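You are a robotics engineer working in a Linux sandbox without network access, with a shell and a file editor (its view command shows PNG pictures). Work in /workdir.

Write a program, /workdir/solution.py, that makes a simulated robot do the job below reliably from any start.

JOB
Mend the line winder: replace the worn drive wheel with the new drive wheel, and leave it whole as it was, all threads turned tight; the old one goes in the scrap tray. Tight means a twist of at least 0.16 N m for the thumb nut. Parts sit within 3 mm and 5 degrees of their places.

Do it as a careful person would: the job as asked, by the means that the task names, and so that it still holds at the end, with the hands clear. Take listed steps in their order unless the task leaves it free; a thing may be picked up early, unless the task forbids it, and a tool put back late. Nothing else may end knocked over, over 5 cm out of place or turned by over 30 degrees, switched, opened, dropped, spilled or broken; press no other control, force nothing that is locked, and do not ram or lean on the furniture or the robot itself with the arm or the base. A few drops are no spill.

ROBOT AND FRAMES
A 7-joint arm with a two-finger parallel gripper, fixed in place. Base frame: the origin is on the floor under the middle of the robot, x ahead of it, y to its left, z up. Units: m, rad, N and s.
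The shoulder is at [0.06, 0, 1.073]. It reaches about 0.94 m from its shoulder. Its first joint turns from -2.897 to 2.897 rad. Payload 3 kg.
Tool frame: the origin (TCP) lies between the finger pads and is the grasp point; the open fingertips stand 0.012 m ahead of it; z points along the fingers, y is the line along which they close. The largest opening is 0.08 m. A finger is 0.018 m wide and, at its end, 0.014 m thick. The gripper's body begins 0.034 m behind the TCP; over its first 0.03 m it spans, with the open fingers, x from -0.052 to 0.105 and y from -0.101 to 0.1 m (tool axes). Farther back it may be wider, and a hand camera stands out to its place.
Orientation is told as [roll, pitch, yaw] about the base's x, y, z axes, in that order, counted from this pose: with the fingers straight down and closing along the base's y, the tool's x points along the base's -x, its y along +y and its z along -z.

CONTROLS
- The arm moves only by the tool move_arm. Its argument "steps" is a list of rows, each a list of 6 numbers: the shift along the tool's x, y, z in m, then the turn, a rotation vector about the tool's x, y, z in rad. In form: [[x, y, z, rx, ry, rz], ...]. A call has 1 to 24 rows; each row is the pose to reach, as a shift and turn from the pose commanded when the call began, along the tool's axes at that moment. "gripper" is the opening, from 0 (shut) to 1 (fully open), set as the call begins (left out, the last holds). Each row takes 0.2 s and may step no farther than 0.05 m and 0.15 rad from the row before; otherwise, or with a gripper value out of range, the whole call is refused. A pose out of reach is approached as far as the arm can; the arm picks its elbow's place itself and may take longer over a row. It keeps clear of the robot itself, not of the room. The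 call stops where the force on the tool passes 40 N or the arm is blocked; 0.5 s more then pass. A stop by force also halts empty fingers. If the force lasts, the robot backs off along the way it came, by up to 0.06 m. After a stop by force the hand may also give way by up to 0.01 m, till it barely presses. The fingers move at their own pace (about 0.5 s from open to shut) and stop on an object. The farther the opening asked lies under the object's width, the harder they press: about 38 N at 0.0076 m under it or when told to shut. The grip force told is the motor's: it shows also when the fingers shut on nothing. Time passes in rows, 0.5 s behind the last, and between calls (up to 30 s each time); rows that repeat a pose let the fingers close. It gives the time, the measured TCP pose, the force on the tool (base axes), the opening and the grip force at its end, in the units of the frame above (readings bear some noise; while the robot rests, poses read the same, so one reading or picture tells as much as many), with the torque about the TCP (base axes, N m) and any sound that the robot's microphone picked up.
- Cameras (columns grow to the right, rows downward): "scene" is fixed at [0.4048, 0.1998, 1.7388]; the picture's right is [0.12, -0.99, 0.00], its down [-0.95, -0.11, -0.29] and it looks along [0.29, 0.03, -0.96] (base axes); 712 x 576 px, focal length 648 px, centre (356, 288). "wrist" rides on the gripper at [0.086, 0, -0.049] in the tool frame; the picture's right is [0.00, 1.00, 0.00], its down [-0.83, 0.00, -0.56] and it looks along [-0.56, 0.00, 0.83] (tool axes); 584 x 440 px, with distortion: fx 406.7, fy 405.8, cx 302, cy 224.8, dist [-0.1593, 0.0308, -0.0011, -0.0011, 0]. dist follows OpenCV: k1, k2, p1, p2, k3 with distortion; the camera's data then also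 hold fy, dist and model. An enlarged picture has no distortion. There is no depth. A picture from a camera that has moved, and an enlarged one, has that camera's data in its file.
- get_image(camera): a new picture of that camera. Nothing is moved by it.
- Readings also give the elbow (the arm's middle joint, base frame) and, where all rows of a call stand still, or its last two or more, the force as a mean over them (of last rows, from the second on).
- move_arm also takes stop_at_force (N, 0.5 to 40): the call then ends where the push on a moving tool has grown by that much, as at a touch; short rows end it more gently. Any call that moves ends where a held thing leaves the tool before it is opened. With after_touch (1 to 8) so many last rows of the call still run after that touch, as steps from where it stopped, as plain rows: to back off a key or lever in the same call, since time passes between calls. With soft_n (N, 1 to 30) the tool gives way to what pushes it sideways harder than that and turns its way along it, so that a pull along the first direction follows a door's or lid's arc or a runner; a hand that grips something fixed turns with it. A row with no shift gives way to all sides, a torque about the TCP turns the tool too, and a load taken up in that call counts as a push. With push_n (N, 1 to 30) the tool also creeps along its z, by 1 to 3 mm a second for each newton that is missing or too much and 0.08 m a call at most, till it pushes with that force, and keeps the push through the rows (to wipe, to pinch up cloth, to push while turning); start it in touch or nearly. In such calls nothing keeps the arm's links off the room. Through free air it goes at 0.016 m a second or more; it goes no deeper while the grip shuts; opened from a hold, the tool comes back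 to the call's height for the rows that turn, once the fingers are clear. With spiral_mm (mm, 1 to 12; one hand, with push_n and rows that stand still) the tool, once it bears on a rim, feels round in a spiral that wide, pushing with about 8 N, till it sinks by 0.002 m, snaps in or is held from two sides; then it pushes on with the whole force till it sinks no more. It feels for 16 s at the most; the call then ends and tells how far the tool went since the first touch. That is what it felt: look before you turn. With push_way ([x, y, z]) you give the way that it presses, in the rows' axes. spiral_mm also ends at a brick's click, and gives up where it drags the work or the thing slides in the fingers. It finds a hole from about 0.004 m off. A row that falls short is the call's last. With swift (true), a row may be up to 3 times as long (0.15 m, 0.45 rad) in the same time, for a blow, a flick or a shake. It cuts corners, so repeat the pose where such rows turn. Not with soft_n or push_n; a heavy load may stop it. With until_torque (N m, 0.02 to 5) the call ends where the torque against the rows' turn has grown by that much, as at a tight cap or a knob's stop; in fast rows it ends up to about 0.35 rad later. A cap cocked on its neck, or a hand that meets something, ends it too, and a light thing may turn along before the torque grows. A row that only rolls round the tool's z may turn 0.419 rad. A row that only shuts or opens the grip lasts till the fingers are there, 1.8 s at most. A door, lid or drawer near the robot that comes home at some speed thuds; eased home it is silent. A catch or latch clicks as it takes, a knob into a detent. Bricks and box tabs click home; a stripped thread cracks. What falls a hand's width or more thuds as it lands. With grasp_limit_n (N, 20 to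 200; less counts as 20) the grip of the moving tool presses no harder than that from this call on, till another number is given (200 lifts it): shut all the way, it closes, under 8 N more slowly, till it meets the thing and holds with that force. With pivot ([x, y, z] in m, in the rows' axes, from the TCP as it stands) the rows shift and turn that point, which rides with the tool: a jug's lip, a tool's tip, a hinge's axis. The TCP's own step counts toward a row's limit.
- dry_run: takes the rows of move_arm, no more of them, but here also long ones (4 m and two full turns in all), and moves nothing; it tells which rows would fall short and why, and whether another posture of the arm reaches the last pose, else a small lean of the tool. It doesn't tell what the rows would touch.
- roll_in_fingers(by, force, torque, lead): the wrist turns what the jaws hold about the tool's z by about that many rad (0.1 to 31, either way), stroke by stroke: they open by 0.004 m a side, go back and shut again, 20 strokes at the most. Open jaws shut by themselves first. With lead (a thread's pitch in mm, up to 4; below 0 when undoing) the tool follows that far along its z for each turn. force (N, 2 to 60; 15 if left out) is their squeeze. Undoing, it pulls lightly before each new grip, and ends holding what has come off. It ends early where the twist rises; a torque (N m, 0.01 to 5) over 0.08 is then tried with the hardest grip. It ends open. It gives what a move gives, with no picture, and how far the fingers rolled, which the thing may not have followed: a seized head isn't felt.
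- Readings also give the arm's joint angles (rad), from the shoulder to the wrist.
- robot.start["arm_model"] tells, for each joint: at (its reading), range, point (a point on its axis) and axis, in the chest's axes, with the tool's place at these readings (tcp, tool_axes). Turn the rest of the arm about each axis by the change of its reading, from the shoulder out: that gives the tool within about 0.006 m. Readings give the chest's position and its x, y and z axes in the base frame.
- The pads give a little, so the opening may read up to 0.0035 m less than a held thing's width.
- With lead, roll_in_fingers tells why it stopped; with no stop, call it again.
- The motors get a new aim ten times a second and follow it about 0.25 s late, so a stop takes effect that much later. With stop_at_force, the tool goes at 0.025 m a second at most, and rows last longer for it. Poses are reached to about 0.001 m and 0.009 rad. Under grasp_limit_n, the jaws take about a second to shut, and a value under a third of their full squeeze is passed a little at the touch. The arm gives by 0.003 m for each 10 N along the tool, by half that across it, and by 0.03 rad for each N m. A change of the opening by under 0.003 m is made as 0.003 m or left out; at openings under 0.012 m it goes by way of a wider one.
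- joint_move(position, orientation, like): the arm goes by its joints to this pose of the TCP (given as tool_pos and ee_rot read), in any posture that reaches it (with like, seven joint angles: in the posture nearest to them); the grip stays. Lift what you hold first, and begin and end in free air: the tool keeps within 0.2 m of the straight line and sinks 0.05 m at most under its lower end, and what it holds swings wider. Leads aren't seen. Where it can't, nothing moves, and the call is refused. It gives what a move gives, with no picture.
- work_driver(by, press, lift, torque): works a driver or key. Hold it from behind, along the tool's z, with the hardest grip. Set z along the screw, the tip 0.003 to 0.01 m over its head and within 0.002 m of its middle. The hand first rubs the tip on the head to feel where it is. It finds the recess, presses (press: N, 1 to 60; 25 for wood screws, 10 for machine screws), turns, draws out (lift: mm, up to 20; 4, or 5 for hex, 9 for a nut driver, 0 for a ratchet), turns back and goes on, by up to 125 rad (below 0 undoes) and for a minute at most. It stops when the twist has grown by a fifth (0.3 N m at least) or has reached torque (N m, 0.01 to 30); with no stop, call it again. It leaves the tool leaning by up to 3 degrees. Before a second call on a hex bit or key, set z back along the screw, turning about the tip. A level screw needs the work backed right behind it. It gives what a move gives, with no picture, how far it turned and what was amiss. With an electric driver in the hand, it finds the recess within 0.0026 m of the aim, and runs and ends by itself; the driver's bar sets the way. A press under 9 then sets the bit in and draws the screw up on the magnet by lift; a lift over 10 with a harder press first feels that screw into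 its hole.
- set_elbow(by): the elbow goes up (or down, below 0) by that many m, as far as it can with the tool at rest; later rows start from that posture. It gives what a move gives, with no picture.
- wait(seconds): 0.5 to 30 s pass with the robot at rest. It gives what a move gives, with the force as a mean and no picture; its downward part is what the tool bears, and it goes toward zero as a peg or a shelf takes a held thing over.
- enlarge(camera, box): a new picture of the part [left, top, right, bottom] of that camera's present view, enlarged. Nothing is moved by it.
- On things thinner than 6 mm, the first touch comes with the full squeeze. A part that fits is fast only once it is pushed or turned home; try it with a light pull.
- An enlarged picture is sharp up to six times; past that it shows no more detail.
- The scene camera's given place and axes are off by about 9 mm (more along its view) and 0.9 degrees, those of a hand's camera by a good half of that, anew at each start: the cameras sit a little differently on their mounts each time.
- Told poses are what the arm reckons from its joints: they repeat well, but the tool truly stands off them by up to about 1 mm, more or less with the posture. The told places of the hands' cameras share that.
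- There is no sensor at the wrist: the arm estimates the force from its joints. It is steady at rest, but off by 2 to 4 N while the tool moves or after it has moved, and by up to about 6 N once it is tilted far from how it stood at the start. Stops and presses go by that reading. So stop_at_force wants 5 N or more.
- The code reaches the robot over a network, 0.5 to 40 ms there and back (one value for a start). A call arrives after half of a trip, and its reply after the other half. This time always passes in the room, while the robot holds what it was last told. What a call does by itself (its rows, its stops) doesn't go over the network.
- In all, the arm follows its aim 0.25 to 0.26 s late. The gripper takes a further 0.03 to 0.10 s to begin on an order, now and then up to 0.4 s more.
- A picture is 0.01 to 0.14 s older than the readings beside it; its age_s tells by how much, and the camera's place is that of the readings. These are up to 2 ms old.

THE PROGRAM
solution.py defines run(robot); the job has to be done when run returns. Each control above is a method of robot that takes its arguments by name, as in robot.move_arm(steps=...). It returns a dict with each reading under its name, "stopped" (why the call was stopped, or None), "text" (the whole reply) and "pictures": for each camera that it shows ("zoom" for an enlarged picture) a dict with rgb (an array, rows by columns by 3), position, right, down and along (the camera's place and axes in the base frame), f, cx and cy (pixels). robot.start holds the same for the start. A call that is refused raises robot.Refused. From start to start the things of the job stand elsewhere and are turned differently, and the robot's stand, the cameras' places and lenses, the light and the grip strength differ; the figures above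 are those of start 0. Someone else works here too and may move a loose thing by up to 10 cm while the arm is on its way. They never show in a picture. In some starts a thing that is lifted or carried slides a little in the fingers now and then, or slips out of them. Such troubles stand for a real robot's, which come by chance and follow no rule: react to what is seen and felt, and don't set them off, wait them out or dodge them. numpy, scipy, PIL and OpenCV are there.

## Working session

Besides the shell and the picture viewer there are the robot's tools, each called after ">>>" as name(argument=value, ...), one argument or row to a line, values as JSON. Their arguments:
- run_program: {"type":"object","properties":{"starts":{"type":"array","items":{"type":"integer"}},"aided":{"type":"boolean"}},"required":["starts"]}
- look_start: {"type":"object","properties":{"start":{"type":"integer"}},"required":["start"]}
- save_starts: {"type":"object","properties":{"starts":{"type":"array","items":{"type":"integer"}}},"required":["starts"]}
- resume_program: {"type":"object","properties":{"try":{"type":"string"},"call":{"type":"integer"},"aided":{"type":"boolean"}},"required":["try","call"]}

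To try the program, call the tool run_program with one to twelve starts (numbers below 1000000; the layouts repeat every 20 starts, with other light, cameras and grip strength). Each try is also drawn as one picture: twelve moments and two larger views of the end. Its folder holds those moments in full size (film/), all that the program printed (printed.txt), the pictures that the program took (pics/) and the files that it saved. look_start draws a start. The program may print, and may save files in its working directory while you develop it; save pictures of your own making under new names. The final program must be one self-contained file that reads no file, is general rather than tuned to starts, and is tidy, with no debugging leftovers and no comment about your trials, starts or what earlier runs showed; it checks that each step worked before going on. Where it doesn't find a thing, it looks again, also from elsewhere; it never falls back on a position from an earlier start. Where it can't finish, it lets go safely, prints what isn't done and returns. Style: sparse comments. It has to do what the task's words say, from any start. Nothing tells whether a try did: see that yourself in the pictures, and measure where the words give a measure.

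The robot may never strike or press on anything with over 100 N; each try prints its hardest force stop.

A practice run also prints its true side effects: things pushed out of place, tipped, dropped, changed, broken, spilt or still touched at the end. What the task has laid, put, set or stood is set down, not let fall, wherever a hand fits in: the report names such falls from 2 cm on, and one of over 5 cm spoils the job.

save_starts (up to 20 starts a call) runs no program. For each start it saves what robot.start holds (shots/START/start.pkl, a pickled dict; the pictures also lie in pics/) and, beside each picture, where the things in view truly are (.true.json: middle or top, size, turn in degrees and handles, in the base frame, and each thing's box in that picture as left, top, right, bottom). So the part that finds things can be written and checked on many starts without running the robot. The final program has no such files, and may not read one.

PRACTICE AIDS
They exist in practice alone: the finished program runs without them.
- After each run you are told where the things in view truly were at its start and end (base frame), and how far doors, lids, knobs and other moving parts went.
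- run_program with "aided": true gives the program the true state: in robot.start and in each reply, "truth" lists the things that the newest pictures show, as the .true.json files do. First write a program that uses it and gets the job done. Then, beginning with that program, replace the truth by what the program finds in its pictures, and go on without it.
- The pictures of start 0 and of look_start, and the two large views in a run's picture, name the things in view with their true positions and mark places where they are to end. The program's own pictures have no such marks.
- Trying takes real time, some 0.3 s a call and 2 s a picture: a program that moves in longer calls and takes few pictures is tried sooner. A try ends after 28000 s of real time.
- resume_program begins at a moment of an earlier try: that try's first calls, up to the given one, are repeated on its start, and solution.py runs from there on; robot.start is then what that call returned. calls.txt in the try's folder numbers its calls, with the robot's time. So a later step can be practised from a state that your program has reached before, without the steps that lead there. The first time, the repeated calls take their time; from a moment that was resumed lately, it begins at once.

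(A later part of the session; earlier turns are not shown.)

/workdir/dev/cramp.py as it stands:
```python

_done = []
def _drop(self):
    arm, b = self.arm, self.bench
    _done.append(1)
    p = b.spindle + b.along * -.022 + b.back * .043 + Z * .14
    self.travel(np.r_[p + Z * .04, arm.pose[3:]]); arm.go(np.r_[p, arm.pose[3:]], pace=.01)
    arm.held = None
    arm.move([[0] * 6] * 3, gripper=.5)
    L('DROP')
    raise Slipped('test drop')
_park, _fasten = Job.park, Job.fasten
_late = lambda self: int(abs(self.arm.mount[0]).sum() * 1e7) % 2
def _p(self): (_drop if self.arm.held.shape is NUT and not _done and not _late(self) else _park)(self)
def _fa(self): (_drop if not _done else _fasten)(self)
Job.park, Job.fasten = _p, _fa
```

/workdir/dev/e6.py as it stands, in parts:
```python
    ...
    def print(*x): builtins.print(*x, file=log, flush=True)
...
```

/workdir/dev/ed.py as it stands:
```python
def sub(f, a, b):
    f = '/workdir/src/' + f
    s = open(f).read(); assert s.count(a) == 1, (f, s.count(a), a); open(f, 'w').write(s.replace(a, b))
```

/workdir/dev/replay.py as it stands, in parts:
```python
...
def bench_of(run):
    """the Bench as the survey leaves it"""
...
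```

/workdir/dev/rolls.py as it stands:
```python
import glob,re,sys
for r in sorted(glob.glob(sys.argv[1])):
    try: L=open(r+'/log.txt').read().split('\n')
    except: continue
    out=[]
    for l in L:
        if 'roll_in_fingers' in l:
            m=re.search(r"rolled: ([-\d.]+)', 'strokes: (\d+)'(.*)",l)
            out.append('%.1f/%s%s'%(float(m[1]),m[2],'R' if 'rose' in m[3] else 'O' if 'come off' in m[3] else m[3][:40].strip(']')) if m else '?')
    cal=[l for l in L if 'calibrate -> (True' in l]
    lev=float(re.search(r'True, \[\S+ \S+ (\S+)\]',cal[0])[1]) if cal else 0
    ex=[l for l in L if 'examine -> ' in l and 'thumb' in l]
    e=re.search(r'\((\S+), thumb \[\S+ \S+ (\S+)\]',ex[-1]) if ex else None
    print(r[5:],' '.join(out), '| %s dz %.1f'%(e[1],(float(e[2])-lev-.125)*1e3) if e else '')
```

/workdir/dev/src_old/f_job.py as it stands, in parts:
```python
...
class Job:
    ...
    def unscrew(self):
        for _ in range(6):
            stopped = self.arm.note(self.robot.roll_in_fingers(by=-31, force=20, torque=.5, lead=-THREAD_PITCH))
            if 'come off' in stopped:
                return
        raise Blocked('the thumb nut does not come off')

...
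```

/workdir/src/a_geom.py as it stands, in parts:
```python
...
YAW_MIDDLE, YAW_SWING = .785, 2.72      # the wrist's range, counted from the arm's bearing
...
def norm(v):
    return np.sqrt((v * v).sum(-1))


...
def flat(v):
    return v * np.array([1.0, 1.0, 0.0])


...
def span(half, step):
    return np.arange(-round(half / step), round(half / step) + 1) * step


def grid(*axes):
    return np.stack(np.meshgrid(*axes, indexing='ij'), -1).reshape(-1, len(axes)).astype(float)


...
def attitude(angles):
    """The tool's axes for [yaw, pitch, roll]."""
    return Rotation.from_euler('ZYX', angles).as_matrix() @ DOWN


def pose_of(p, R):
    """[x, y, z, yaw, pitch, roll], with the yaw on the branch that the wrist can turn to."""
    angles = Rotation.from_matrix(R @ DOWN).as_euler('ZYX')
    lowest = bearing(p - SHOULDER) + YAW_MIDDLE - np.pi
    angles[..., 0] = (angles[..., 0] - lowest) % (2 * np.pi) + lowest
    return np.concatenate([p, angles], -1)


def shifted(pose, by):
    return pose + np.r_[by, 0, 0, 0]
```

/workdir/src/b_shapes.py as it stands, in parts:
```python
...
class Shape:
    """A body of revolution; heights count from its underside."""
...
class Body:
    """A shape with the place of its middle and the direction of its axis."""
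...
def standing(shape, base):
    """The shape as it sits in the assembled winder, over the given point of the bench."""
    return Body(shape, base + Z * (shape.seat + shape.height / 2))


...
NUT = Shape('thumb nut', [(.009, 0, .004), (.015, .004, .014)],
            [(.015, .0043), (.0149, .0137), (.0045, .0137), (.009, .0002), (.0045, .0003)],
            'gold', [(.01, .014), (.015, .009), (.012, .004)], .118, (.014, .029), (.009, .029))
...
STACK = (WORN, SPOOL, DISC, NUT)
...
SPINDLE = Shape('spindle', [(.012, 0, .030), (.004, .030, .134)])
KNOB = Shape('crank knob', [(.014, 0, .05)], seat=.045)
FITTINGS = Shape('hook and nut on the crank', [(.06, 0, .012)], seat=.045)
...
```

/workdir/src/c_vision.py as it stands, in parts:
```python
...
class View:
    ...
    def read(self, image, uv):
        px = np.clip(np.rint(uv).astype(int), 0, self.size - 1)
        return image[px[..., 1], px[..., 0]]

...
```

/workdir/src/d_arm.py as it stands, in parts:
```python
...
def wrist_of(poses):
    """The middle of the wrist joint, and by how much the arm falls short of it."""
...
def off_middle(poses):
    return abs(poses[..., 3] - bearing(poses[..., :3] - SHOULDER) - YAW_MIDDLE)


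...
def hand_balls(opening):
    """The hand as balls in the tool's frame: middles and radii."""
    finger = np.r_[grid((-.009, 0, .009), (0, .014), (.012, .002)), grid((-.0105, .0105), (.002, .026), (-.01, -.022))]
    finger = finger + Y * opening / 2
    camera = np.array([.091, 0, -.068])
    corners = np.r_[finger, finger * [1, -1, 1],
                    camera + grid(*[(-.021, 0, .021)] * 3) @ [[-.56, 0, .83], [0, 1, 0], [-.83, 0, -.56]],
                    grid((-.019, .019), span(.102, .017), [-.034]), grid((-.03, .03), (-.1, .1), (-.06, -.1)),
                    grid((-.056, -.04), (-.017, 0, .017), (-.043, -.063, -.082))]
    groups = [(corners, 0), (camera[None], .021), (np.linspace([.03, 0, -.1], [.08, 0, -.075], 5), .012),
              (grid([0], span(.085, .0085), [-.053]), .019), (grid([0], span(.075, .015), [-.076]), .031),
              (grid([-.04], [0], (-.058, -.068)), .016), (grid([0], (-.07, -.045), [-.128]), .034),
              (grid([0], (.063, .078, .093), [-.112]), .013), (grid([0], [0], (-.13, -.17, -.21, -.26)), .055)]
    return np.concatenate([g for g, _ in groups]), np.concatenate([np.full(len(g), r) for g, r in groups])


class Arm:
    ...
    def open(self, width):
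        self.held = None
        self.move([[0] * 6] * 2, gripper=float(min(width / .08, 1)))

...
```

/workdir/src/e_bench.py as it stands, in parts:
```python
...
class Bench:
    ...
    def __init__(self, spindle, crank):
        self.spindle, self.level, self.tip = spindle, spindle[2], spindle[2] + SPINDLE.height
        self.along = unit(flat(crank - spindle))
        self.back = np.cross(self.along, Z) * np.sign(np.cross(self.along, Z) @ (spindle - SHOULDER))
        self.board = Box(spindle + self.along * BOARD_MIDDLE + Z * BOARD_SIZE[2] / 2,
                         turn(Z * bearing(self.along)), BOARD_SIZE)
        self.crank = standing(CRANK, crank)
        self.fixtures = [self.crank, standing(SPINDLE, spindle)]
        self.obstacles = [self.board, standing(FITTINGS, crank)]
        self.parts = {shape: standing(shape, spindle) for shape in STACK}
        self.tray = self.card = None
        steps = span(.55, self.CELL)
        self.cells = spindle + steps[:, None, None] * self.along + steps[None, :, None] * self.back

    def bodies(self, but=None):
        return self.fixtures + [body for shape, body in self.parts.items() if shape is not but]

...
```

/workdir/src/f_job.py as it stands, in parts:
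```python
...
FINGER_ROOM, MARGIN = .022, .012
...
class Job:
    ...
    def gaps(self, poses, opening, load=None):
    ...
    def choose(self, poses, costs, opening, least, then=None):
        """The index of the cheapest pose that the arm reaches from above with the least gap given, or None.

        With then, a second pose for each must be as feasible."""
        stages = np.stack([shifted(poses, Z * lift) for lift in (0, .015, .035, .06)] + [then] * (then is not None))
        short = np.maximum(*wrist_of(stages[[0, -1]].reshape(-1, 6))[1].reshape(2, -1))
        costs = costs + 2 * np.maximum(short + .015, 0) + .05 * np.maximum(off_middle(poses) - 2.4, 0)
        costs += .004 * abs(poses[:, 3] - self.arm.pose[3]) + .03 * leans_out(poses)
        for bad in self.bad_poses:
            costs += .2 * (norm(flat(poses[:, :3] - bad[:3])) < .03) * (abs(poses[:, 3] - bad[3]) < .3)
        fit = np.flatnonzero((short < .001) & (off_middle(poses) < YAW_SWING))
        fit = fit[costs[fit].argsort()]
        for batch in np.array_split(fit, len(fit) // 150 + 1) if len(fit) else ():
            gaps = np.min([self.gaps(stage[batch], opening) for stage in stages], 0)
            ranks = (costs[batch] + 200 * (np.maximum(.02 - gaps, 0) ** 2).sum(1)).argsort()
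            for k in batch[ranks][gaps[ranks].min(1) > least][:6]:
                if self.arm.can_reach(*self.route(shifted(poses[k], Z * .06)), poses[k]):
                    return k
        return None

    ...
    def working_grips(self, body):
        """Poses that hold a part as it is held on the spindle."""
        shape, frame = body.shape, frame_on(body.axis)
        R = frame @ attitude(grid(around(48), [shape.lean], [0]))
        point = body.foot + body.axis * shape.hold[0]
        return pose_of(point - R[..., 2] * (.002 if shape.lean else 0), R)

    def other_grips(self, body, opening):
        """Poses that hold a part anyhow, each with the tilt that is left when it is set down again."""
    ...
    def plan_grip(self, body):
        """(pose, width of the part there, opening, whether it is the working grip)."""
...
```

>>> run_program(
  starts=[147,149,151,154,157,152],
  aided=true,
)

```text
start 147: the program ran to its end; ended at 867 s after 352 calls; force stops 12, the hardest at 43 N; side effects: none; picture: runs/018_start147/film.png
truly, at the start (base frame, m): new drive wheel middle [0.925, 0.076, 0.753], turned 43.0 degrees; wound spool middle [0.774, 0.194, 0.821], turned -45.0 degrees; clamp disc middle [0.774, 0.194, 0.852], turned -45.0 degrees; thumb nut middle [0.774, 0.194, 0.865], turned -45.0 degrees; worn drive wheel middle [0.774, 0.194, 0.783], turned -45.0 degrees; scrap top [0.537, 0.389, 0.744], turned -45.0 degrees; scrap tray middle [0.537, 0.389, 0.752], turned -45.0 degrees
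truly, at the end (base frame, m): thumb nut middle [0.82, 0.21, 0.767], turned -42.0 degrees; worn drive wheel middle [0.537, 0.39, 0.757], turned -28.0 degrees; scrap top [0.537, 0.389, 0.744], turned -45.0 degrees; leaflet middle [0.988, 0.448, 0.873], turned -30.0 degrees; scrap tray middle [0.537, 0.389, 0.752], turned -45.0 degrees
truly, parts that move: brown mailer left inner wall turns from 90 (shut) to 0 (open) degrees: -0 at the start, -0 to -0 on the way, -0 at the end
Trying again: test drop.
Trying again: the thumb nut lies where the hand cannot take it.
Making room: the thumb nut lies where the hand cannot take it.
Trying again: stopped in row 2: the force on the tool passed its limit at 40 N (the readings are from after the stop); the commanded pose is now the measured one.
Trying again: stopped in row 20: the force on the tool passed its limit at 40 N (the readings are from after the stop); the commanded pose is now the measured one.
Trying again: stopped in row 20: the force on the tool passed its limit at 40 N (the readings are from after the stop); the commanded pose is now the measured one.
Trying again: stopped in row 20: the force on the tool passed its limit at 40 N (the readings are from after the stop); the commanded pose is now the measured one.
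Trying again: stopped in row 2: the force on the tool passed its limit at 41 N (the readings are from after the stop); the commanded pose is now the measured one.
Trying again: stopped in row 20: the force on the tool passed its limit at 40 N (the readings are from after the stop); the commanded pose is now the measured one.
Trying again: stopped in row 3: the force on the tool passed its limit at 40 N (the readings are from after the stop); the commanded pose is now the measured one.
Trying again: stopped in row 2: the force on the tool passed its limit at 40 N (the readings are from after the stop); the commanded pose is now the measured one.
Trying again: stopped in row 2: the force on the tool passed its limit at 43 N (the readings are from after the stop); the commanded pose is now the measured one.
Trying again: stopped in row 2: the force on the tool passed its limit at 42 N (the readings are from after the stop); the commanded pose is now the measured one.
Trying again: stopped in row 2: the force on the tool passed its limit at 42 N (the readings are from after the stop); the commanded pose is now the measured one.
Trying again: stopped in row 20: the force on the tool passed its limit at 40 N (the readings are from after the stop); the commanded pose is now the measured one.
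Giving up: the thumb nut could not be put in its place. Not done: fetch the thumb nut, put the new drive wheel on, put the wound spool on, put the clamp disc on, turn the thumb nut tight.

start 149: the program ran to its end; ended at 856 s after 373 calls; force stops 0; side effects: none; picture: runs/018_start149/film.png
truly, at the start (base frame, m): new drive wheel middle [0.706, 0.045, 0.753], turned 13.0 degrees; wound spool middle [0.704, 0.194, 0.821], turned -45.0 degrees; clamp disc middle [0.704, 0.194, 0.852], turned -45.0 degrees; thumb nut middle [0.704, 0.194, 0.865], turned -45.0 degrees; worn drive wheel middle [0.704, 0.194, 0.783], turned -45.0 degrees; scrap top [0.467, 0.389, 0.744], turned -45.0 degrees
truly, at the end (base frame, m): new drive wheel middle [0.703, 0.195, 0.783], turned 16.0 degrees; wound spool middle [0.704, 0.194, 0.821], turned -10.0 degrees; clamp disc middle [0.703, 0.194, 0.852], turned -60.0 degrees; thumb nut middle [0.704, 0.194, 0.865], turned 36.0 degrees; worn drive wheel middle [0.467, 0.389, 0.757], turned -47.0 degrees; leaflet middle [0.913, 0.471, 0.873], turned -37.0 degrees; scrap tray middle [0.467, 0.389, 0.752], turned -45.0 degrees
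truly, parts that move: brown mailer left inner wall turns from 90 (shut) to 0 (open) degrees: -0 at the start, -0 to -0 on the way, -0 at the end; brown mailer left wall top turns from 90 (shut) to 0 (open) degrees: -0 at the start, -0 to -0 on the way, -0 at the end; brown mailer left outer wall turns from 90 (shut) to 0 (open) degrees: -0 at the start, -0 to -0 on the way, -0 at the end
Trying again: test drop.
Trying again: the thumb nut lies where the hand cannot take it.
Making room: the thumb nut lies where the hand cannot take it.
Trying again: the thumb nut slipped from the fingers.
The line winder is mended.

start 151: the program ran to its end; ended at 761 s after 284 calls; force stops 0; side effects: none; picture: runs/018_start151/film.png
truly, at the start (base frame, m): new drive wheel middle [0.856, 0.107, 0.753], turned 142.0 degrees; wound spool middle [0.739, 0.23, 0.821], turned -45.0 degrees; clamp disc middle [0.739, 0.23, 0.852], turned -45.0 degrees; thumb nut middle [0.739, 0.23, 0.865], turned -45.0 degrees; worn drive wheel middle [0.739, 0.23, 0.783], turned -45.0 degrees; scrap top [0.502, 0.424, 0.744], turned -45.0 degrees
truly, at the end (base frame, m): new drive wheel middle [0.739, 0.229, 0.783], turned -180.0 degrees; wound spool middle [0.74, 0.229, 0.821], turned 120.0 degrees; clamp disc middle [0.739, 0.229, 0.852], turned -20.0 degrees; thumb nut middle [0.739, 0.23, 0.865], turned 168.0 degrees; worn drive wheel middle [0.502, 0.424, 0.757], turned -32.0 degrees; scrap top [0.502, 0.424, 0.744], turned -45.0 degrees; leaflet middle [0.788, 0.499, 0.873], turned -46.0 degrees; scrap tray middle [0.502, 0.424, 0.752], turned -45.0 degrees
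truly, parts that move: brown mailer left inner wall turns from 90 (shut) to 0 (open) degrees: -0 at the start, -0 to -0 on the way, -0 at the end; brown mailer left wall top turns from 90 (shut) to 0 (open) degrees: -0 at the start, -0 to -0 on the way, -0 at the end; brown mailer left outer wall turns from 90 (shut) to 0 (open) degrees: -0 at the start, -0 to -0 on the way, -0 at the end; brown mailer left front ear turns from 90 (shut) to 0 (open) degrees: -0 at the start, -0 to -0 on the way, -0 at the end; brown mailer left back ear turns from 90 (shut) to 0 (open) degrees: 0 at the start, 0 to 0 on the way, 0 at the end
Trying again: test drop.
Trying again: the thumb nut lies where the hand cannot take it.
Making room: the thumb nut lies where the hand cannot take it.
The line winder is mended.

start 154: the program ran to its end; ended at 1044 s after 480 calls; force stops 0; side effects: none; picture: runs/018_start154/film.png
truly, at the start (base frame, m): new drive wheel middle [0.776, 0.028, 0.753], turned 34.0 degrees; wound spool middle [0.704, 0.194, 0.821], turned -45.0 degrees; clamp disc middle [0.704, 0.194, 0.852], turned -45.0 degrees; thumb nut middle [0.704, 0.194, 0.865], turned -45.0 degrees; worn drive wheel middle [0.704, 0.194, 0.783], turned -45.0 degrees; scrap top [0.467, 0.389, 0.744], turned -45.0 degrees; scrap tray middle [0.467, 0.389, 0.752], turned -45.0 degrees
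truly, at the end (base frame, m): new drive wheel middle [0.703, 0.194, 0.783], turned 49.0 degrees; wound spool middle [0.704, 0.194, 0.821], turned -35.0 degrees; clamp disc middle [0.703, 0.195, 0.852], turned -77.0 degrees; thumb nut middle [0.704, 0.194, 0.865], turned 96.0 degrees; worn drive wheel middle [0.466, 0.389, 0.757], turned -47.0 degrees; scrap top [0.467, 0.389, 0.744], turned -45.0 degrees; leaflet middle [0.807, 0.412, 0.873], turned -29.0 degrees; scrap tray middle [0.467, 0.389, 0.752], turned -45.0 degrees
truly, parts that move: brown mailer left inner wall turns from 90 (shut) to 0 (open) degrees: -0 at the start, -0 to -0 on the way, -0 at the end; brown mailer left wall top turns from 90 (shut) to 0 (open) degrees: -0 at the start, -0 to -0 on the way, -0 at the end; brown mailer left outer wall turns from 90 (shut) to 0 (open) degrees: -0 at the start, -0 to -0 on the way, -0 at the end; brown mailer left front ear turns from 90 (shut) to 0 (open) degrees: -0 at the start, -0 to -0 on the way, -0 at the end; brown mailer left back ear turns from 90 (shut) to 0 (open) degrees: 0 at the start, 0 to 0 on the way, 0 at the end
Trying again: test drop.
Trying again: the thumb nut lies where the hand cannot take it.
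Making room: the thumb nut lies where the hand cannot take it.
Trying again: the wound spool is not where it was.
The line winder is mended.

start 157: the program ran to its end; ended at 738 s after 284 calls; force stops 0; side effects: none; picture: runs/018_start157/film.png
truly, at the start (base frame, m): new drive wheel middle [0.684, 0.12, 0.753], turned 175.0 degrees; wound spool middle [0.704, 0.265, 0.821], turned -45.0 degrees; clamp disc middle [0.704, 0.265, 0.852], turned -45.0 degrees; thumb nut middle [0.704, 0.265, 0.865], turned -45.0 degrees; worn drive wheel middle [0.704, 0.265, 0.783], turned -45.0 degrees; scrap top [0.467, 0.46, 0.744], turned -45.0 degrees
truly, at the end (base frame, m): new drive wheel middle [0.703, 0.265, 0.783], turned -168.0 degrees; wound spool middle [0.703, 0.265, 0.821], turned -14.0 degrees; clamp disc middle [0.704, 0.265, 0.852], turned -50.0 degrees; thumb nut middle [0.704, 0.265, 0.865], turned 9.0 degrees; worn drive wheel middle [0.466, 0.46, 0.757], turned -40.0 degrees; scrap top [0.467, 0.46, 0.744], turned -45.0 degrees; leaflet middle [0.806, 0.471, 0.873], turned -33.0 degrees; scrap tray middle [0.467, 0.46, 0.752], turned -45.0 degrees
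truly, parts that move: brown mailer left inner wall turns from 90 (shut) to 0 (open) degrees: -0 at the start, -0 to -0 on the way, -0 at the end
Trying again: test drop.
Trying again: the thumb nut lies where the hand cannot take it.
Making room: the thumb nut lies where the hand cannot take it.
The line winder is mended.

start 152: the program ran to its end; ended at 759 s after 303 calls; force stops 0; side effects: none; picture: runs/018_start152/film.png
truly, at the start (base frame, m): new drive wheel middle [0.687, 0.102, 0.753], turned -167.0 degrees; wound spool middle [0.739, 0.23, 0.821], turned -45.0 degrees; clamp disc middle [0.739, 0.23, 0.852], turned -45.0 degrees; thumb nut middle [0.739, 0.23, 0.865], turned -45.0 degrees; worn drive wheel middle [0.739, 0.23, 0.783], turned -45.0 degrees; scrap top [0.502, 0.424, 0.744], turned -45.0 degrees; scrap tray middle [0.502, 0.424, 0.752], turned -45.0 degrees
truly, at the end (base frame, m): new drive wheel middle [0.739, 0.23, 0.783], turned -159.0 degrees; wound spool middle [0.739, 0.23, 0.821], turned -9.0 degrees; clamp disc middle [0.739, 0.23, 0.852], turned -66.0 degrees; thumb nut middle [0.739, 0.23, 0.865], turned -180.0 degrees; worn drive wheel middle [0.503, 0.424, 0.757], turned -33.0 degrees; scrap top [0.502, 0.425, 0.744], turned -45.0 degrees; leaflet middle [0.838, 0.572, 0.873], turned -64.0 degrees; scrap tray middle [0.502, 0.425, 0.752], turned -45.0 degrees
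truly, parts that move: brown mailer left inner wall turns from 90 (shut) to 0 (open) degrees: -0 at the start, -0 to -0 on the way, -0 at the end; brown mailer left wall top turns from 90 (shut) to 0 (open) degrees: -0 at the start, -0 to -0 on the way, -0 at the end; brown mailer left outer wall turns from 90 (shut) to 0 (open) degrees: -0 at the start, -0 to -0 on the way, -0 at the end; brown mailer left front ear turns from 90 (shut) to 0 (open) degrees: -0 at the start, -0 to -0 on the way, -0 at the end; brown mailer left back ear turns from 90 (shut) to 0 (open) degrees: 0 at the start, 0 to 0 on the way, 0 at the end
Trying again: test drop.
Trying again: the thumb nut lies where the hand cannot take it.
Making room: the thumb nut lies where the hand cannot take it.
Trying again: the thumb nut slipped from the fingers.
The line winder is mended.
```

```bash
cd /workdir; grep -h GRIP runs/018*/log.txt; python dev/rolls.py 'runs/018*'; grep -n "pick thumb" runs/018_start147/log.txt | head -3; awk '/scrap/{f=1} f' runs/018_start147/log.txt | sed 's/stopped: //; s/the force on the tool changed by as much as was asked.*/TOUCH/; s/; the commanded pose.*//' | cut -c1-210 | sed -n 1,75p
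```

```text
  285 #41    GRIP 39.9
  236 #37    GRIP 37.0
  238 #37    GRIP 39.5
  244 #40    GRIP 42.9
  242 #39    GRIP 41.5
  240 #39    GRIP 34.2
018_start147 -15.2/6 -15.9/6 -11.5/6 -4.1/2O | 0.8426 dz -97.6
018_start149 -15.5/6 -15.7/6 -9.4/4O 18.7/7 15.7/6 2.4/3R 0.0/2R | 0.8023 dz -0.8
018_start151 -15.5/6 -15.7/6 -9.4/4O 18.5/7 15.7/6 3.2/4R 0.0/2R | 0.8214 dz -0.1
018_start152 -15.4/6 -15.9/6 -9.4/4O 18.5/7 15.7/6 3.2/4R 0.5/2R | 0.8298 dz 0.0
018_start154 -15.5/6 -15.7/6 -9.4/4O 18.7/7 15.7/6 2.4/3R 0.0/2R | 0.8095 dz 0.4
018_start157 -15.5/6 -15.7/6 -9.4/4O 18.7/7 15.7/6 2.4/3R 0.0/2R | 0.7959 dz -0.7
5:   34 #21  pick thumb [0.7739 0.1953 0.8654] tilt 0 err[-0.1 1.3 0.4] ttilt 0
24:  322 #60  pick thumb [0.8199 0.2102 0.7674] tilt 0 err[-0.1 0.2 0.4] ttilt 0
34:  354 #74  pick thumb [0.8200 0.2104 0.7674] tilt 0 err[-0.0 0.4 0.4] ttilt 0
  448 #136  scrap
  457 #140    ! move_arm [0.5372, 0.3893, 0.777] [-0.002, 0.754, -0.876] F [-0.4, 0.9, -0.8] T [-0.13, 0.09, 0.05] w 0.0227 ["stopped in row 7: TOUCH
  458 #141    ! move_arm [0.5373, 0.3891, 0.7769] [-0.004, 0.754, -0.876] F [-0.3, 0.5, 0.1] T [-0.04, 0.08, 0.02] w 0.0227 ["stopped in row 3: TOUCH
  458 #141    lower -> -0.0000
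  461 #144    match -> (0.7066, worn [0.5366 0.3898 0.7574] tilt 0 err[-0.4 -0.2 0.4] ttilt 0)
  461 #144  look_for_tray
  464 #147    find_tray -> True
  464 #147  pick thumb [0.8200 0.2104 0.7674] tilt 0 err[-0.0 0.4 0.4] ttilt 0
  464 #148    plan_grip -> ([0.820 0.209 0.776 -1.571 0.995 0.000], 0.0290, 0.0510, False)
  473 #152    match -> (0.9392, thumb [0.8200 0.2100 0.7674] tilt 0 err[-0.0 0.0 0.4] ttilt 0)
  475 #154    ! move_arm [0.8222, 0.2006, 0.8382] [-0.024, 0.999, -1.576] F [2.5, 1.7, -1.8] T [-0.23, 0.12, -0.06] w 0.047 ['stopped in row 2: the force on the tool passed its limit at 40 N (the readings are f
  475 #154  pick RAISED Obstructed stopped in row 2: the force on the tool passed its limit at 40 N (the readings are from after the stop)
  475 #154  back_off
  479 #155  search thumb nut
  491 #160    candidates -> ((0.9657, thumb [0.8196 0.2109 0.7664] tilt 3 err[-0.4 0.9 -0.6] ttilt 0), (0.3868, thumb [0.7706 0.1962 0.7672] tilt 5 err[-49.4 -13.8 0.2] ttilt 0), (0.1135, thumb [0.7743 0.1952 0
  491 #160    examine thumb [0.8196 0.2109 0.7664] tilt 3 err[-0.4 0.9 -0.6] ttilt 0
  498 #166      match -> (0.8662, thumb [0.8198 0.2107 0.7671] tilt 1 err[-0.2 0.7 0.1] ttilt 0)
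  498 #166    examine -> (0.8614, thumb [0.8198 0.2107 0.7674] tilt 0 err[-0.2 0.7 0.4] ttilt 0)
  498 #166  search -> thumb [0.8198 0.2107 0.7674] tilt 0 err[-0.2 0.7 0.4] ttilt 0
  498 #166  pick thumb [0.8198 0.2107 0.7674] tilt 0 err[-0.2 0.7 0.4] ttilt 0
  498 #167    plan_grip -> ([0.820 0.209 0.776 -1.571 0.995 0.000], 0.0290, 0.0510, False)
  510 #170    ! move_arm [0.8221, 0.2101, 0.8748] [-0.019, 1.0, -1.59] F [2.5, 2.0, 0.9] T [-0.38, 0.1, -0.22] w 0.051 ['stopped in row 20: the force on the tool passed its limit at 40 N (the readings are from 
  510 #170  pick RAISED Obstructed stopped in row 20: the force on the tool passed its limit at 40 N (the readings are from after the stop)
  510 #170  back_off
  512 #171  search thumb nut
  524 #176    candidates -> ((0.9765, thumb [0.8197 0.2111 0.7662] tilt 4 err[-0.3 1.1 -0.8] ttilt 0), (0.9758, thumb [0.8197 0.2111 0.7662] tilt 4 err[-0.3 1.1 -0.8] ttilt 0), (0.4542, thumb [0.7602 0.1983 0.7
  524 #176    examine thumb [0.8197 0.2111 0.7662] tilt 4 err[-0.3 1.1 -0.8] ttilt 0
  532 #182      match -> (0.8487, thumb [0.8199 0.2105 0.7672] tilt 1 err[-0.1 0.5 0.2] ttilt 0)
  532 #182    examine -> (0.8461, thumb [0.8199 0.2105 0.7674] tilt 0 err[-0.1 0.5 0.4] ttilt 0)
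  532 #182  search -> thumb [0.8199 0.2105 0.7674] tilt 0 err[-0.1 0.5 0.4] ttilt 0
  532 #182  pick thumb [0.8199 0.2105 0.7674] tilt 0 err[-0.1 0.5 0.4] ttilt 0
  532 #183    plan_grip -> ([0.820 0.209 0.776 -1.571 0.995 0.000], 0.0290, 0.0510, False)
  543 #186    ! move_arm [0.8235, 0.2068, 0.8665] [-0.012, 0.993, -1.573] F [0.1, 1.5, -2.2] T [-0.23, -0.04, -0.23] w 0.051 ['stopped in row 20: the force on the tool passed its limit at 40 N (the readings are
  543 #186  pick RAISED Obstructed stopped in row 20: the force on the tool passed its limit at 40 N (the readings are from after the stop)
  543 #186  back_off
  545 #187  search thumb nut
  558 #192    candidates -> ((0.9531, thumb [0.8194 0.2109 0.7664] tilt 2 err[-0.6 0.9 -0.6] ttilt 0), (0.3825, thumb [0.7619 0.1990 0.7757] tilt 92 err[-58.1 -11.0 8.7] ttilt 0), (0.1113, thumb [0.7741 0.1950 
  558 #192    examine thumb [0.8194 0.2109 0.7664] tilt 2 err[-0.6 0.9 -0.6] ttilt 0
  565 #198      match -> (0.8548, thumb [0.8198 0.2105 0.7671] tilt 1 err[-0.2 0.5 0.1] ttilt 0)
  565 #198    examine -> (0.8533, thumb [0.8198 0.2105 0.7674] tilt 0 err[-0.2 0.5 0.4] ttilt 0)
  565 #198  search -> thumb [0.8198 0.2105 0.7674] tilt 0 err[-0.2 0.5 0.4] ttilt 0
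  565 #198  pick thumb [0.8198 0.2105 0.7674] tilt 0 err[-0.2 0.5 0.4] ttilt 0
  565 #199    plan_grip -> ([0.820 0.209 0.776 -1.571 0.995 0.000], 0.0290, 0.0510, False)
  577 #202    ! move_arm [0.8237, 0.2004, 0.85] [-0.017, 0.981, -1.581] F [3.5, -0.3, -1.4] T [-0.24, 0.25, -0.03] w 0.051 ['stopped in row 20: the force on the tool passed its limit at 40 N (the readings are f
  577 #202  pick RAISED Obstructed stopped in row 20: the force on the tool passed its limit at 40 N (the readings are from after the stop)
  577 #202  back_off
  579 #203  search thumb nut
  592 #208    candidates -> ((0.9669, thumb [0.8195 0.2110 0.7663] tilt 2 err[-0.5 1.0 -0.7] ttilt 0), (0.1084, thumb [0.7739 0.1952 0.8624] tilt 0 err[-46.1 -14.8 95.4] ttilt 0))
  592 #208    examine thumb [0.8195 0.2110 0.7663] tilt 2 err[-0.5 1.0 -0.7] ttilt 0
  599 #214      match -> (0.8426, thumb [0.8198 0.2107 0.7673] tilt 2 err[-0.2 0.7 0.3] ttilt 0)
  599 #214    examine -> (0.8349, thumb [0.8198 0.2107 0.7674] tilt 0 err[-0.2 0.7 0.4] ttilt 0)
  599 #214  search -> thumb [0.8198 0.2107 0.7674] tilt 0 err[-0.2 0.7 0.4] ttilt 0
  599 #214  pick thumb [0.8198 0.2107 0.7674] tilt 0 err[-0.2 0.7 0.4] ttilt 0
  599 #215    plan_grip -> ([0.820 0.209 0.776 -1.571 0.995 0.000], 0.0290, 0.0510, False)
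  611 #219    match -> (0.9229, thumb [0.8200 0.2099 0.7674] tilt 0 err[0.0 -0.1 0.4] ttilt 0)
  613 #221    ! move_arm [0.8228, 0.2001, 0.8397] [-0.03, 1.0, -1.581] F [3.9, -1.5, -1.3] T [-0.22, -0.06, 0.05] w 0.051 ['stopped in row 2: the force on the tool passed its limit at 41 N (the readings are fro
  613 #221  pick RAISED Obstructed stopped in row 2: the force on the tool passed its limit at 41 N (the readings are from after the stop)
  613 #221  back_off
  616 #222  search thumb nut
  628 #227    candidates -> ((0.9474, thumb [0.8195 0.2112 0.7664] tilt 3 err[-0.5 1.2 -0.6] ttilt 0), (0.9441, thumb [0.8195 0.2111 0.7665] tilt 3 err[-0.5 1.1 -0.5] ttilt 0), (0.4424, thumb [0.7587 0.1991 0.7
  628 #227    examine thumb [0.8195 0.2112 0.7664] tilt 3 err[-0.5 1.2 -0.6] ttilt 0
  636 #233      match -> (0.8282, thumb [0.8199 0.2107 0.7672] tilt 1 err[-0.1 0.7 0.2] ttilt 0)
  636 #233    examine -> (0.8237, thumb [0.8199 0.2107 0.7674] tilt 0 err[-0.1 0.7 0.4] ttilt 0)
  636 #233  search -> thumb [0.8199 0.2107 0.7674] tilt 0 err[-0.1 0.7 0.4] ttilt 0
  636 #233  pick thumb [0.8199 0.2107 0.7674] tilt 0 err[-0.1 0.7 0.4] ttilt 0
  636 #234    plan_grip -> ([0.820 0.209 0.776 -1.571 0.995 0.000], 0.0290, 0.0510, False)
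  647 #237    ! move_arm [0.8245, 0.204, 0.86] [0.0, 0.989, -1.569] F [5.4, 0.1, -0.9] T [-0.25, 0.3, 0.13] w 0.0506 ['stopped in row 20: the force on the tool passed its limit at 40 N (the readings are from af
  647 #237  pick RAISED Obstructed stopped in row 20: the force on the tool passed its limit at 40 N (the readings are from after the stop)
  647 #237  back_off
  649 #238  search thumb nut
  662 #243    candidates -> ((0.9740, thumb [0.8195 0.2109 0.7664] tilt 3 err[-0.5 0.9 -0.6] ttilt 0), (0.9732, thumb [0.8195 0.2109 0.7664] tilt 3 err[-0.5 0.9 -0.6] ttilt 0), (0.1008, thumb [0.7734 0.1953 0.8
  662 #243    examine thumb [0.8195 0.2109 0.7664] tilt 3 err[-0.5 0.9 -0.6] ttilt 0
  669 #249      match -> (0.8236, thumb [0.8200 0.2105 0.7672] tilt 1 err[-0.0 0.5 0.2] ttilt 0)
  669 #249    examine -> (0.8192, thumb [0.8199 0.2105 0.7674] tilt 0 err[-0.1 0.5 0.4] ttilt 0)
  669 #249  search -> thumb [0.8199 0.2105 0.7674] tilt 0 err[-0.1 0.5 0.4] ttilt 0
```

View /workdir/runs/018_start147/film.png

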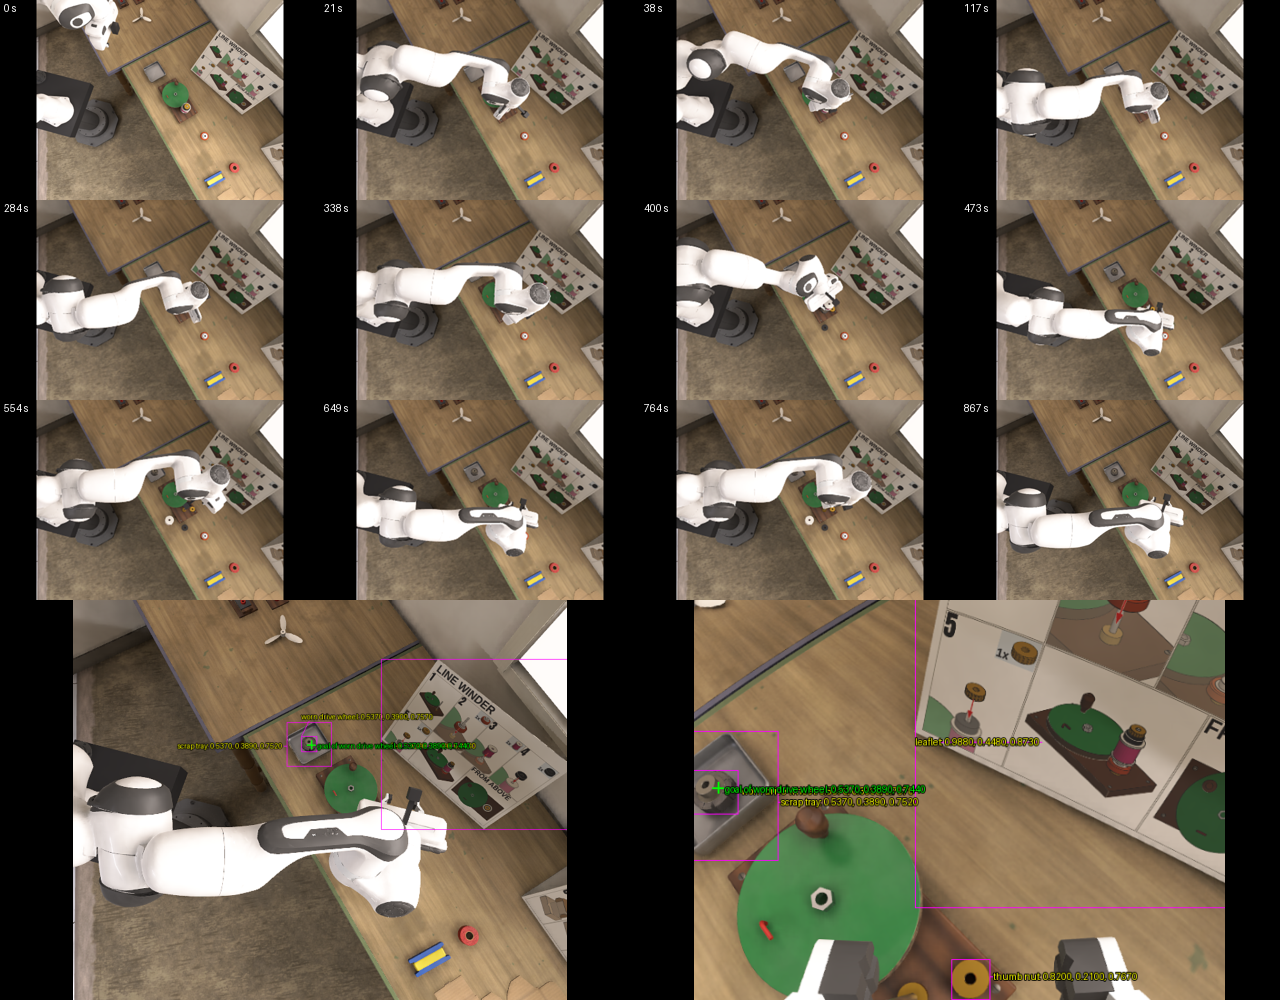

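```bash
cd /workdir; cat > dev/t22.py <<'E'
exec(open('dev/replay.py').read())
def place(arm,pose): arm.pose=np.array(pose); arm.p=arm.pose[:3]; arm.R=attitude(arm.pose[3:])
job=bench_of('runs/018_start147'); B=job.bench; arm=job.arm=Arm.__new__(Arm); arm.mount=job.mount; arm.can_reach=lambda *a:True
job.bad_poses=[]; job.access=None; job.handy=True; job.route=lambda g:[g]
b=Body(NUT,np.array([.82,.2104,.7674])); B.parts={NUT:b}
place(arm,pose_of(B.spindle+Z*.3,attitude([1,0,0]))); arm.held=None; arm.width=.06
print(B.spindle, [getattr(getattr(t,'shape',None),'name','box') for t in B.bodies()+B.obstacles])
p=np.array([[0.820,0.209,0.776,-1.571,0.995,0]])
for l in (0,.015,.035,.06,.08,.1): print(l,job.gaps(shifted(p,Z*l),.051)*1e3)
R=attitude(p[0,3:]); print('spindle in tool',[(R.T@(B.spindle+Z*h-p[0,:3]))*1e3 for h in (.06,.07,.08,.134)])
P,t=job.other_grips(b,.051); short=np.maximum(wrist_of(P)[1],wrist_of(shifted(P,Z*.06))[1])
G=np.min([job.gaps(shifted(P,Z*l),.051) for l in (0,.015,.035,.06)],0)
ok=(short<.001)&(off_middle(P)<YAW_SWING)
for k in np.flatnonzero(ok)[np.argsort(-G[ok][:,1:].min(1))][:14]: print(np.degrees(P[k,3:]).round(),'short %.3f'%short[k],(G[k]*1e3).round())
print('unreachable');
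for k in np.flatnonzero(~ok)[np.argsort(-G[~ok][:,1:].min(1)+short[~ok])][:8]: print(np.degrees(P[k,3:]).round(),'short %.3f'%short[k],off_middle(P[k]),(G[k]*1e3).round())
E
python dev/t22.py
```

```text
[0.7739 0.1953 0.7404] ['crank disc', 'spindle', 'crank knob', 'thumb nut', 'box', 'hook and nut on the crank', 'box']
0 [[ 12.0288  12.7723   0.3667 125.0447  10.5137   1.5028  24.4023 158.8567 227.1753 322.7039 221.687  218.2431]]
0.015 [[ 27.0288  14.377    1.4425 124.7622  11.0662   7.6026  32.7723 162.4258 230.618  325.1366 225.2136 221.8245]]
0.035 [[ 47.0288  21.3093   1.4425 124.7622  24.9629  27.1837  35.8776 169.148  236.6138 329.4165 231.3495 228.0515]]
0.06 [[ 72.0288  40.6722   1.4425 124.7725  48.7237  52.1094  45.1628 180.3391 245.0177 336.3659 240.8444 237.9796]]
0.08 [[ 92.0288  59.2819   1.4425 126.6183  68.3717  72.0871  58.479  190.1429 251.5903 343.1376 247.654  246.46  ]]
0.1 [[112.0288  78.5777   1.4425 131.5151  88.1781  92.0744  74.8325 200.9461 259.5413 350.92   255.8496 254.6939]]
spindle in tool [array([ 13.0189, -46.0727, -24.7833]), array([ 21.4065, -46.0727, -30.2283]), array([ 29.7941, -46.0727, -35.6734]), array([ 75.0871, -46.0727, -65.0765])]
[-90.  60.  -0.] short -0.013 [  8.  13.   0. 125.  10.   1.  25. 159. 229. 324. 223. 219.]
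[-90.  57.   0.] short -0.015 [ 12.  13.   0. 125.  11.   1.  24. 159. 227. 323. 222. 218.]
[-90.  54.   0.] short -0.016 [ 15.  13.  -0. 125.  11.   1.  24. 159. 226. 322. 221. 217.]
[-90.  51.   0.] short -0.018 [ 19.  13.  -1. 123.  11.   1.  23. 159. 225. 321. 220. 216.]
[-90.  48.   0.] short -0.019 [ 21.  13.  -1. 121.  11.   1.  22. 159. 223. 319. 219. 215.]
[-90.  45.   0.] short -0.020 [ 21.  13.  -1. 119.  11.   1.  21. 158. 221. 318. 218. 214.]
[ 90. -42.  -0.] short -0.021 [  0.  12.  -1. 117.  11.   1.  21. 158. 220. 317. 217. 213.]
[-90.  42.   0.] short -0.021 [ 21.  12.  -1. 117.  11.   1.  21. 158. 220. 317. 217. 213.]
[165.  -0.   0.] short -0.004 [ 21.  31.  -2.  99.  10.   1.  25. 104. 213. 288. 225. 213.]
[60. -0.  0.] short -0.004 [ 21.   2.  -2.  59.  11.   1.  10. 149. 174. 278. 200. 174.]
[45. -0.  0.] short -0.004 [ 21.   2.  -2.  58.  10.   1.  10. 147. 175. 279. 205. 175.]
[-15.  -0.   0.] short -0.004 [ 21.  27.  -2.  57.  10.   1.  15. 104. 178. 276. 196. 177.]
[ 0. -0.  0.] short -0.004 [ 21.  27.  -2.  84.  10.   1.  15. 108. 195. 288. 198. 190.]
[150.  -0.   0.] short -0.004 [ 21.  31.  -2.  99.  11.   1.  26. 105. 213. 288. 225. 213.]
unreachable
[225.  60.  -0.] short -0.093 2.872997311124575 [  3.  -7. -17.  61.  10.  -8. -15. 167. 171. 244. 149. 149.]
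[225.  57.   0.] short -0.093 2.8729629923037834 [ 10.  -7. -18.  61.  11.  -8. -12. 167. 171. 247. 152. 152.]
[225.  54.   0.] short -0.092 2.872925794219345 [ 15.  -5. -19.  61.  11.  -5.  -9. 167. 171. 250. 156. 156.]
[225.  51.   0.] short -0.091 2.8728858199403144 [ 19.  -3. -19.  60.  11.  -1.  -7. 167. 172. 251. 160. 160.]
[225.  48.   0.] short -0.090 2.872843180183242 [ 21.  -2. -19.  60.  11.   1.  -5. 167. 172. 251. 165. 165.]
[225.  45.   0.] short -0.089 2.872797992996034 [ 21.  -1. -21.  60.  11.   1.  -2. 167. 172. 251. 168. 168.]
[240.  57.   0.] short -0.079 3.1352060051419666 [ 12.  -7. -13.  76.  11.  -8. -12. 177. 185. 288. 194. 184.]
[240.  60.   0.] short -0.079 3.1352548044131496 [  8.  -7. -11.  77.  10.  -8. -14. 177. 186. 288. 193. 184.]
```

```bash
cd /workdir; python - <<'E'
exec(open('dev/ed.py').read())
sub('d_arm.py','''    finger = np.r_[grid((-.009, 0, .009), (0, .014), (.012, .002)), grid((-.0105, .0105), (.002, .026), (-.01, -.022))]
    finger = finger + Y * opening / 2
''','''    finger = Y * opening / 2 + np.r_[grid((-.009, 0, .009), (0, .014), (.012, .002)),
                                     grid((-.0105, .0105), (.002, .014, .026), (-.01, -.022))]
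''')
sub('d_arm.py','span(.102, .017), [-.034])','span(.102, .01275), [-.034])')
sub('d_arm.py','''              (grid([0], (.063, .078, .093), [-.112]), .013), (grid([0], [0], (-.13, -.17, -.21, -.26)), .055)]''',
'''              (grid([0], (.063, .078, .093), [-.112]), .013), (grid([0], [0], (-.14, -.17, -.21, -.26)), .055)]''')
sub('b_shapes.py',"KNOB = Shape(","SLEEVE = Shape('room kept about the thin spindle', [(.007, 0, .134)])\nKNOB = Shape(")
sub('e_bench.py',"standing(FITTINGS, crank)]","standing(FITTINGS, crank), standing(SLEEVE, spindle)]")
sub('f_job.py','''        for bad in self.bad_poses:
            costs += .2 * (norm(flat(poses[:, :3] - bad[:3])) < .03) * (abs(poses[:, 3] - bad[3]) < .3)
        fit = np.flatnonzero((short < .001) & (off_middle(poses) < YAW_SWING))
''','''        blocked = sum((norm(flat(poses[:, :3] - bad[:3])) < .03) & (abs(poses[:, 3] - bad[3]) < .3)
                      for bad in self.bad_poses)
        costs += .2 * blocked
        fit = np.flatnonzero((short < .001) & (off_middle(poses) < YAW_SWING) & (blocked < 3))
''')
E
cat >> dev/t22.py <<'E'
print(job.plan_grip(b))
for s in STACK:
    B.parts={t:standing(t,B.spindle) for t in STACK[:STACK.index(s)+1]}
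    P=job.working_grips(B.parts[s])[:1]
    print(s.name,[(job.gaps(shifted(P,Z*l),s.hold[1]+FINGER_ROOM)[0,[2,1+len(B.bodies())+2]]*1e3).round(1) for l in (0,.015,.035,.06)])
E
python dev/t22.py | tail -5;  (ulimit -v 3500000; OMP_NUM_THREADS=1 timeout 550 python dev/t20.py 0 > /tmp/a0.txt 2>&1 & OMP_NUM_THREADS=1 timeout 550 python dev/t20.py 1 > /tmp/a1.txt 2>&1; wait); tail -qn1 /tmp/a0.txt /tmp/a1.txt
```

```text
(array([0.82  , 0.2104, 0.7744, 2.8798, 0.    , 0.    ]), 0.029, 0.051000000000000004, True)
worn drive wheel [array([6.7, 3.7]), array([6.7, 3.7]), array([6.8, 3.9]), array([18.5, 15.5])]
wound spool [array([6.7, 3.7]), array([10.6,  9.1]), array([25.5, 23.2]), array([28.8, 25.8])]
clamp disc [array([19.5, 19.5]), array([25.2, 22.2]), array([26.6, 23.8]), array([42. , 40.2])]
thumb nut [array([21.5, 18.5]), array([21.5, 18.5]), array([30.1, 28. ]), array([50.8, 49.6])]
Counter({0: 113, 3: 17, 1: 9, 2: 5})
Counter({0: 96, 3: 24, 1: 21, 2: 3})
```

```bash
cd /workdir; cat src/*.py dev/trace.py dev/cramp.py > solution.py
```

```text
(no output)
```

>>> run_program(
  starts=[147,159,155,160],
  aided=true,
)

```text
start 147: the program ran to its end; ended at 777 s after 290 calls; force stops 0; side effects: none; picture: runs/019_start147/film.png
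truly, at the start (base frame, m): new drive wheel middle [0.925, 0.076, 0.753], turned 43.0 degrees; wound spool middle [0.774, 0.194, 0.821], turned -45.0 degrees; clamp disc middle [0.774, 0.194, 0.852], turned -45.0 degrees; thumb nut middle [0.774, 0.194, 0.865], turned -45.0 degrees; worn drive wheel middle [0.774, 0.194, 0.783], turned -45.0 degrees; scrap top [0.537, 0.389, 0.744], turned -45.0 degrees; scrap tray middle [0.537, 0.389, 0.752], turned -45.0 degrees
truly, at the end (base frame, m): new drive wheel middle [0.774, 0.195, 0.783], turned 138.0 degrees; wound spool middle [0.774, 0.195, 0.821], turned 100.0 degrees; clamp disc middle [0.774, 0.195, 0.852], turned -57.0 degrees; thumb nut middle [0.774, 0.194, 0.865], turned 116.0 degrees; worn drive wheel middle [0.537, 0.39, 0.757], turned -27.0 degrees; scrap top [0.537, 0.389, 0.744], turned -45.0 degrees; leaflet middle [0.988, 0.448, 0.873], turned -30.0 degrees; scrap tray middle [0.537, 0.389, 0.752], turned -45.0 degrees
truly, parts that move: brown mailer left inner wall turns from 90 (shut) to 0 (open) degrees: -0 at the start, -0 to -0 on the way, -0 at the end; brown mailer left wall top turns from 90 (shut) to 0 (open) degrees: -0 at the start, -0 to -0 on the way, -0 at the end; brown mailer left outer wall turns from 90 (shut) to 0 (open) degrees: -0 at the start, -0 to -0 on the way, -0 at the end; brown mailer left back ear turns from 90 (shut) to 0 (open) degrees: 0 at the start, 0 to 0 on the way, 0 at the end; brown mailer left lid wing turns from 90 (shut) to 0 (open) degrees: 0 at the start, 0 to 0 on the way, 0 at the end
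Trying again: test drop.
Trying again: the thumb nut lies where the hand cannot take it.
Making room: the thumb nut lies where the hand cannot take it.
The line winder is mended.

start 159: the program ran to its end; ended at 439 s after 156 calls; force stops 8, the hardest at 61 N; side effects: none; picture: runs/019_start159/film.png
truly, at the start (base frame, m): new drive wheel middle [0.907, 0.148, 0.753], turned 155.0 degrees; wound spool middle [0.81, 0.23, 0.821], turned -45.0 degrees; clamp disc middle [0.81, 0.23, 0.852], turned -45.0 degrees; thumb nut middle [0.81, 0.23, 0.865], turned -45.0 degrees; worn drive wheel middle [0.81, 0.23, 0.783], turned -45.0 degrees; scrap top [0.573, 0.424, 0.744], turned -45.0 degrees; scrap tray middle [0.573, 0.424, 0.752], turned -45.0 degrees
truly, at the end (base frame, m): new drive wheel middle [0.907, 0.148, 0.753], turned 155.0 degrees; wound spool middle [0.74, 0.147, 0.765], turned -59.0 degrees; thumb nut middle [0.926, 0.27, 0.755], turned 130.0 degrees; worn drive wheel middle [0.809, 0.23, 0.783], turned -60.0 degrees; scrap top [0.573, 0.424, 0.744], turned -45.0 degrees; leaflet middle [0.992, 0.496, 0.873], turned -46.0 degrees; scrap tray middle [0.573, 0.424, 0.752], turned -45.0 degrees; card of kite line middle [1.061, -0.106, 0.748], turned 41.0 degrees; roll of tail ribbon middle [1.156, -0.018, 0.749], turned -45.0 degrees
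truly, parts that move: brown mailer left inner wall turns from 90 (shut) to 0 (open) degrees: -0 at the start, -0 to -0 on the way, -0 at the end
Trying again: test drop.
Trying again: the thumb nut lies where the hand cannot take it.
Making room: the thumb nut lies where the hand cannot take it.
Trying again: the worn drive wheel slipped from the fingers.
Giving up: the scrap tray was not found. Not done: scrap the worn drive wheel, fetch the thumb nut, put the new drive wheel on, put the wound spool on, put the clamp disc on, turn the thumb nut tight.

start 155: the program ran to its end; ended at 457 s after 152 calls; force stops 0; side effects: none; picture: runs/019_start155/film.png
truly, at the start (base frame, m): new drive wheel middle [0.751, -0.02, 0.753], turned 119.0 degrees; wound spool middle [0.81, 0.088, 0.821], turned -45.0 degrees; clamp disc middle [0.81, 0.088, 0.852], turned -45.0 degrees; thumb nut middle [0.81, 0.088, 0.865], turned -45.0 degrees; worn drive wheel middle [0.81, 0.088, 0.783], turned -45.0 degrees; scrap top [0.573, 0.283, 0.744], turned -45.0 degrees; scrap tray middle [0.573, 0.283, 0.752], turned -45.0 degrees
truly, at the end (base frame, m): new drive wheel middle [0.751, -0.02, 0.753], turned 119.0 degrees; wound spool middle [0.908, -0.053, 0.765], turned -163.0 degrees; clamp disc middle [0.824, -0.024, 0.746], turned -48.0 degrees; thumb nut middle [0.852, 0.103, 0.767], turned 134.0 degrees; worn drive wheel middle [0.573, 0.282, 0.757], turned -12.0 degrees; leaflet middle [0.865, 0.343, 0.873], turned -53.0 degrees; scrap tray middle [0.573, 0.283, 0.752], turned -45.0 degrees
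Trying again: test drop.
Trying again: the thumb nut lies where the hand cannot take it.
Making room: the thumb nut lies where the hand cannot take it.
Trying again: the thumb nut lies where the hand cannot take it.
Giving up: the thumb nut lies where the hand cannot take it. Not done: fetch the thumb nut, put the new drive wheel on, put the wound spool on, put the clamp disc on, turn the thumb nut tight.

start 160: the program ran to its end; ended at 801 s after 284 calls; force stops 0; side effects: none; picture: runs/019_start160/film.png
truly, at the start (base frame, m): new drive wheel middle [0.895, 0.111, 0.753], turned -135.0 degrees; wound spool middle [0.739, 0.301, 0.821], turned -45.0 degrees; clamp disc middle [0.739, 0.301, 0.852], turned -45.0 degrees; thumb nut middle [0.739, 0.301, 0.865], turned -45.0 degrees; worn drive wheel middle [0.739, 0.301, 0.783], turned -45.0 degrees; scrap top [0.502, 0.495, 0.744], turned -45.0 degrees
truly, at the end (base frame, m): new drive wheel middle [0.739, 0.301, 0.783], turned 23.0 degrees; wound spool middle [0.739, 0.3, 0.821], turned -12.0 degrees; clamp disc middle [0.738, 0.3, 0.852], turned -13.0 degrees; thumb nut middle [0.739, 0.301, 0.865], turned 31.0 degrees; worn drive wheel middle [0.502, 0.495, 0.757], turned -25.0 degrees; scrap top [0.501, 0.495, 0.744], turned -45.0 degrees; leaflet middle [0.877, 0.602, 0.873], turned -35.0 degrees; scrap tray middle [0.501, 0.495, 0.752], turned -45.0 degrees
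truly, parts that move: brown mailer left inner wall turns from 90 (shut) to 0 (open) degrees: -0 at the start, -0 to -0 on the way, -0 at the end
Trying again: test drop.
Trying again: the thumb nut lies where the hand cannot take it.
Making room: the thumb nut lies where the hand cannot take it.
The line winder is mended.
```

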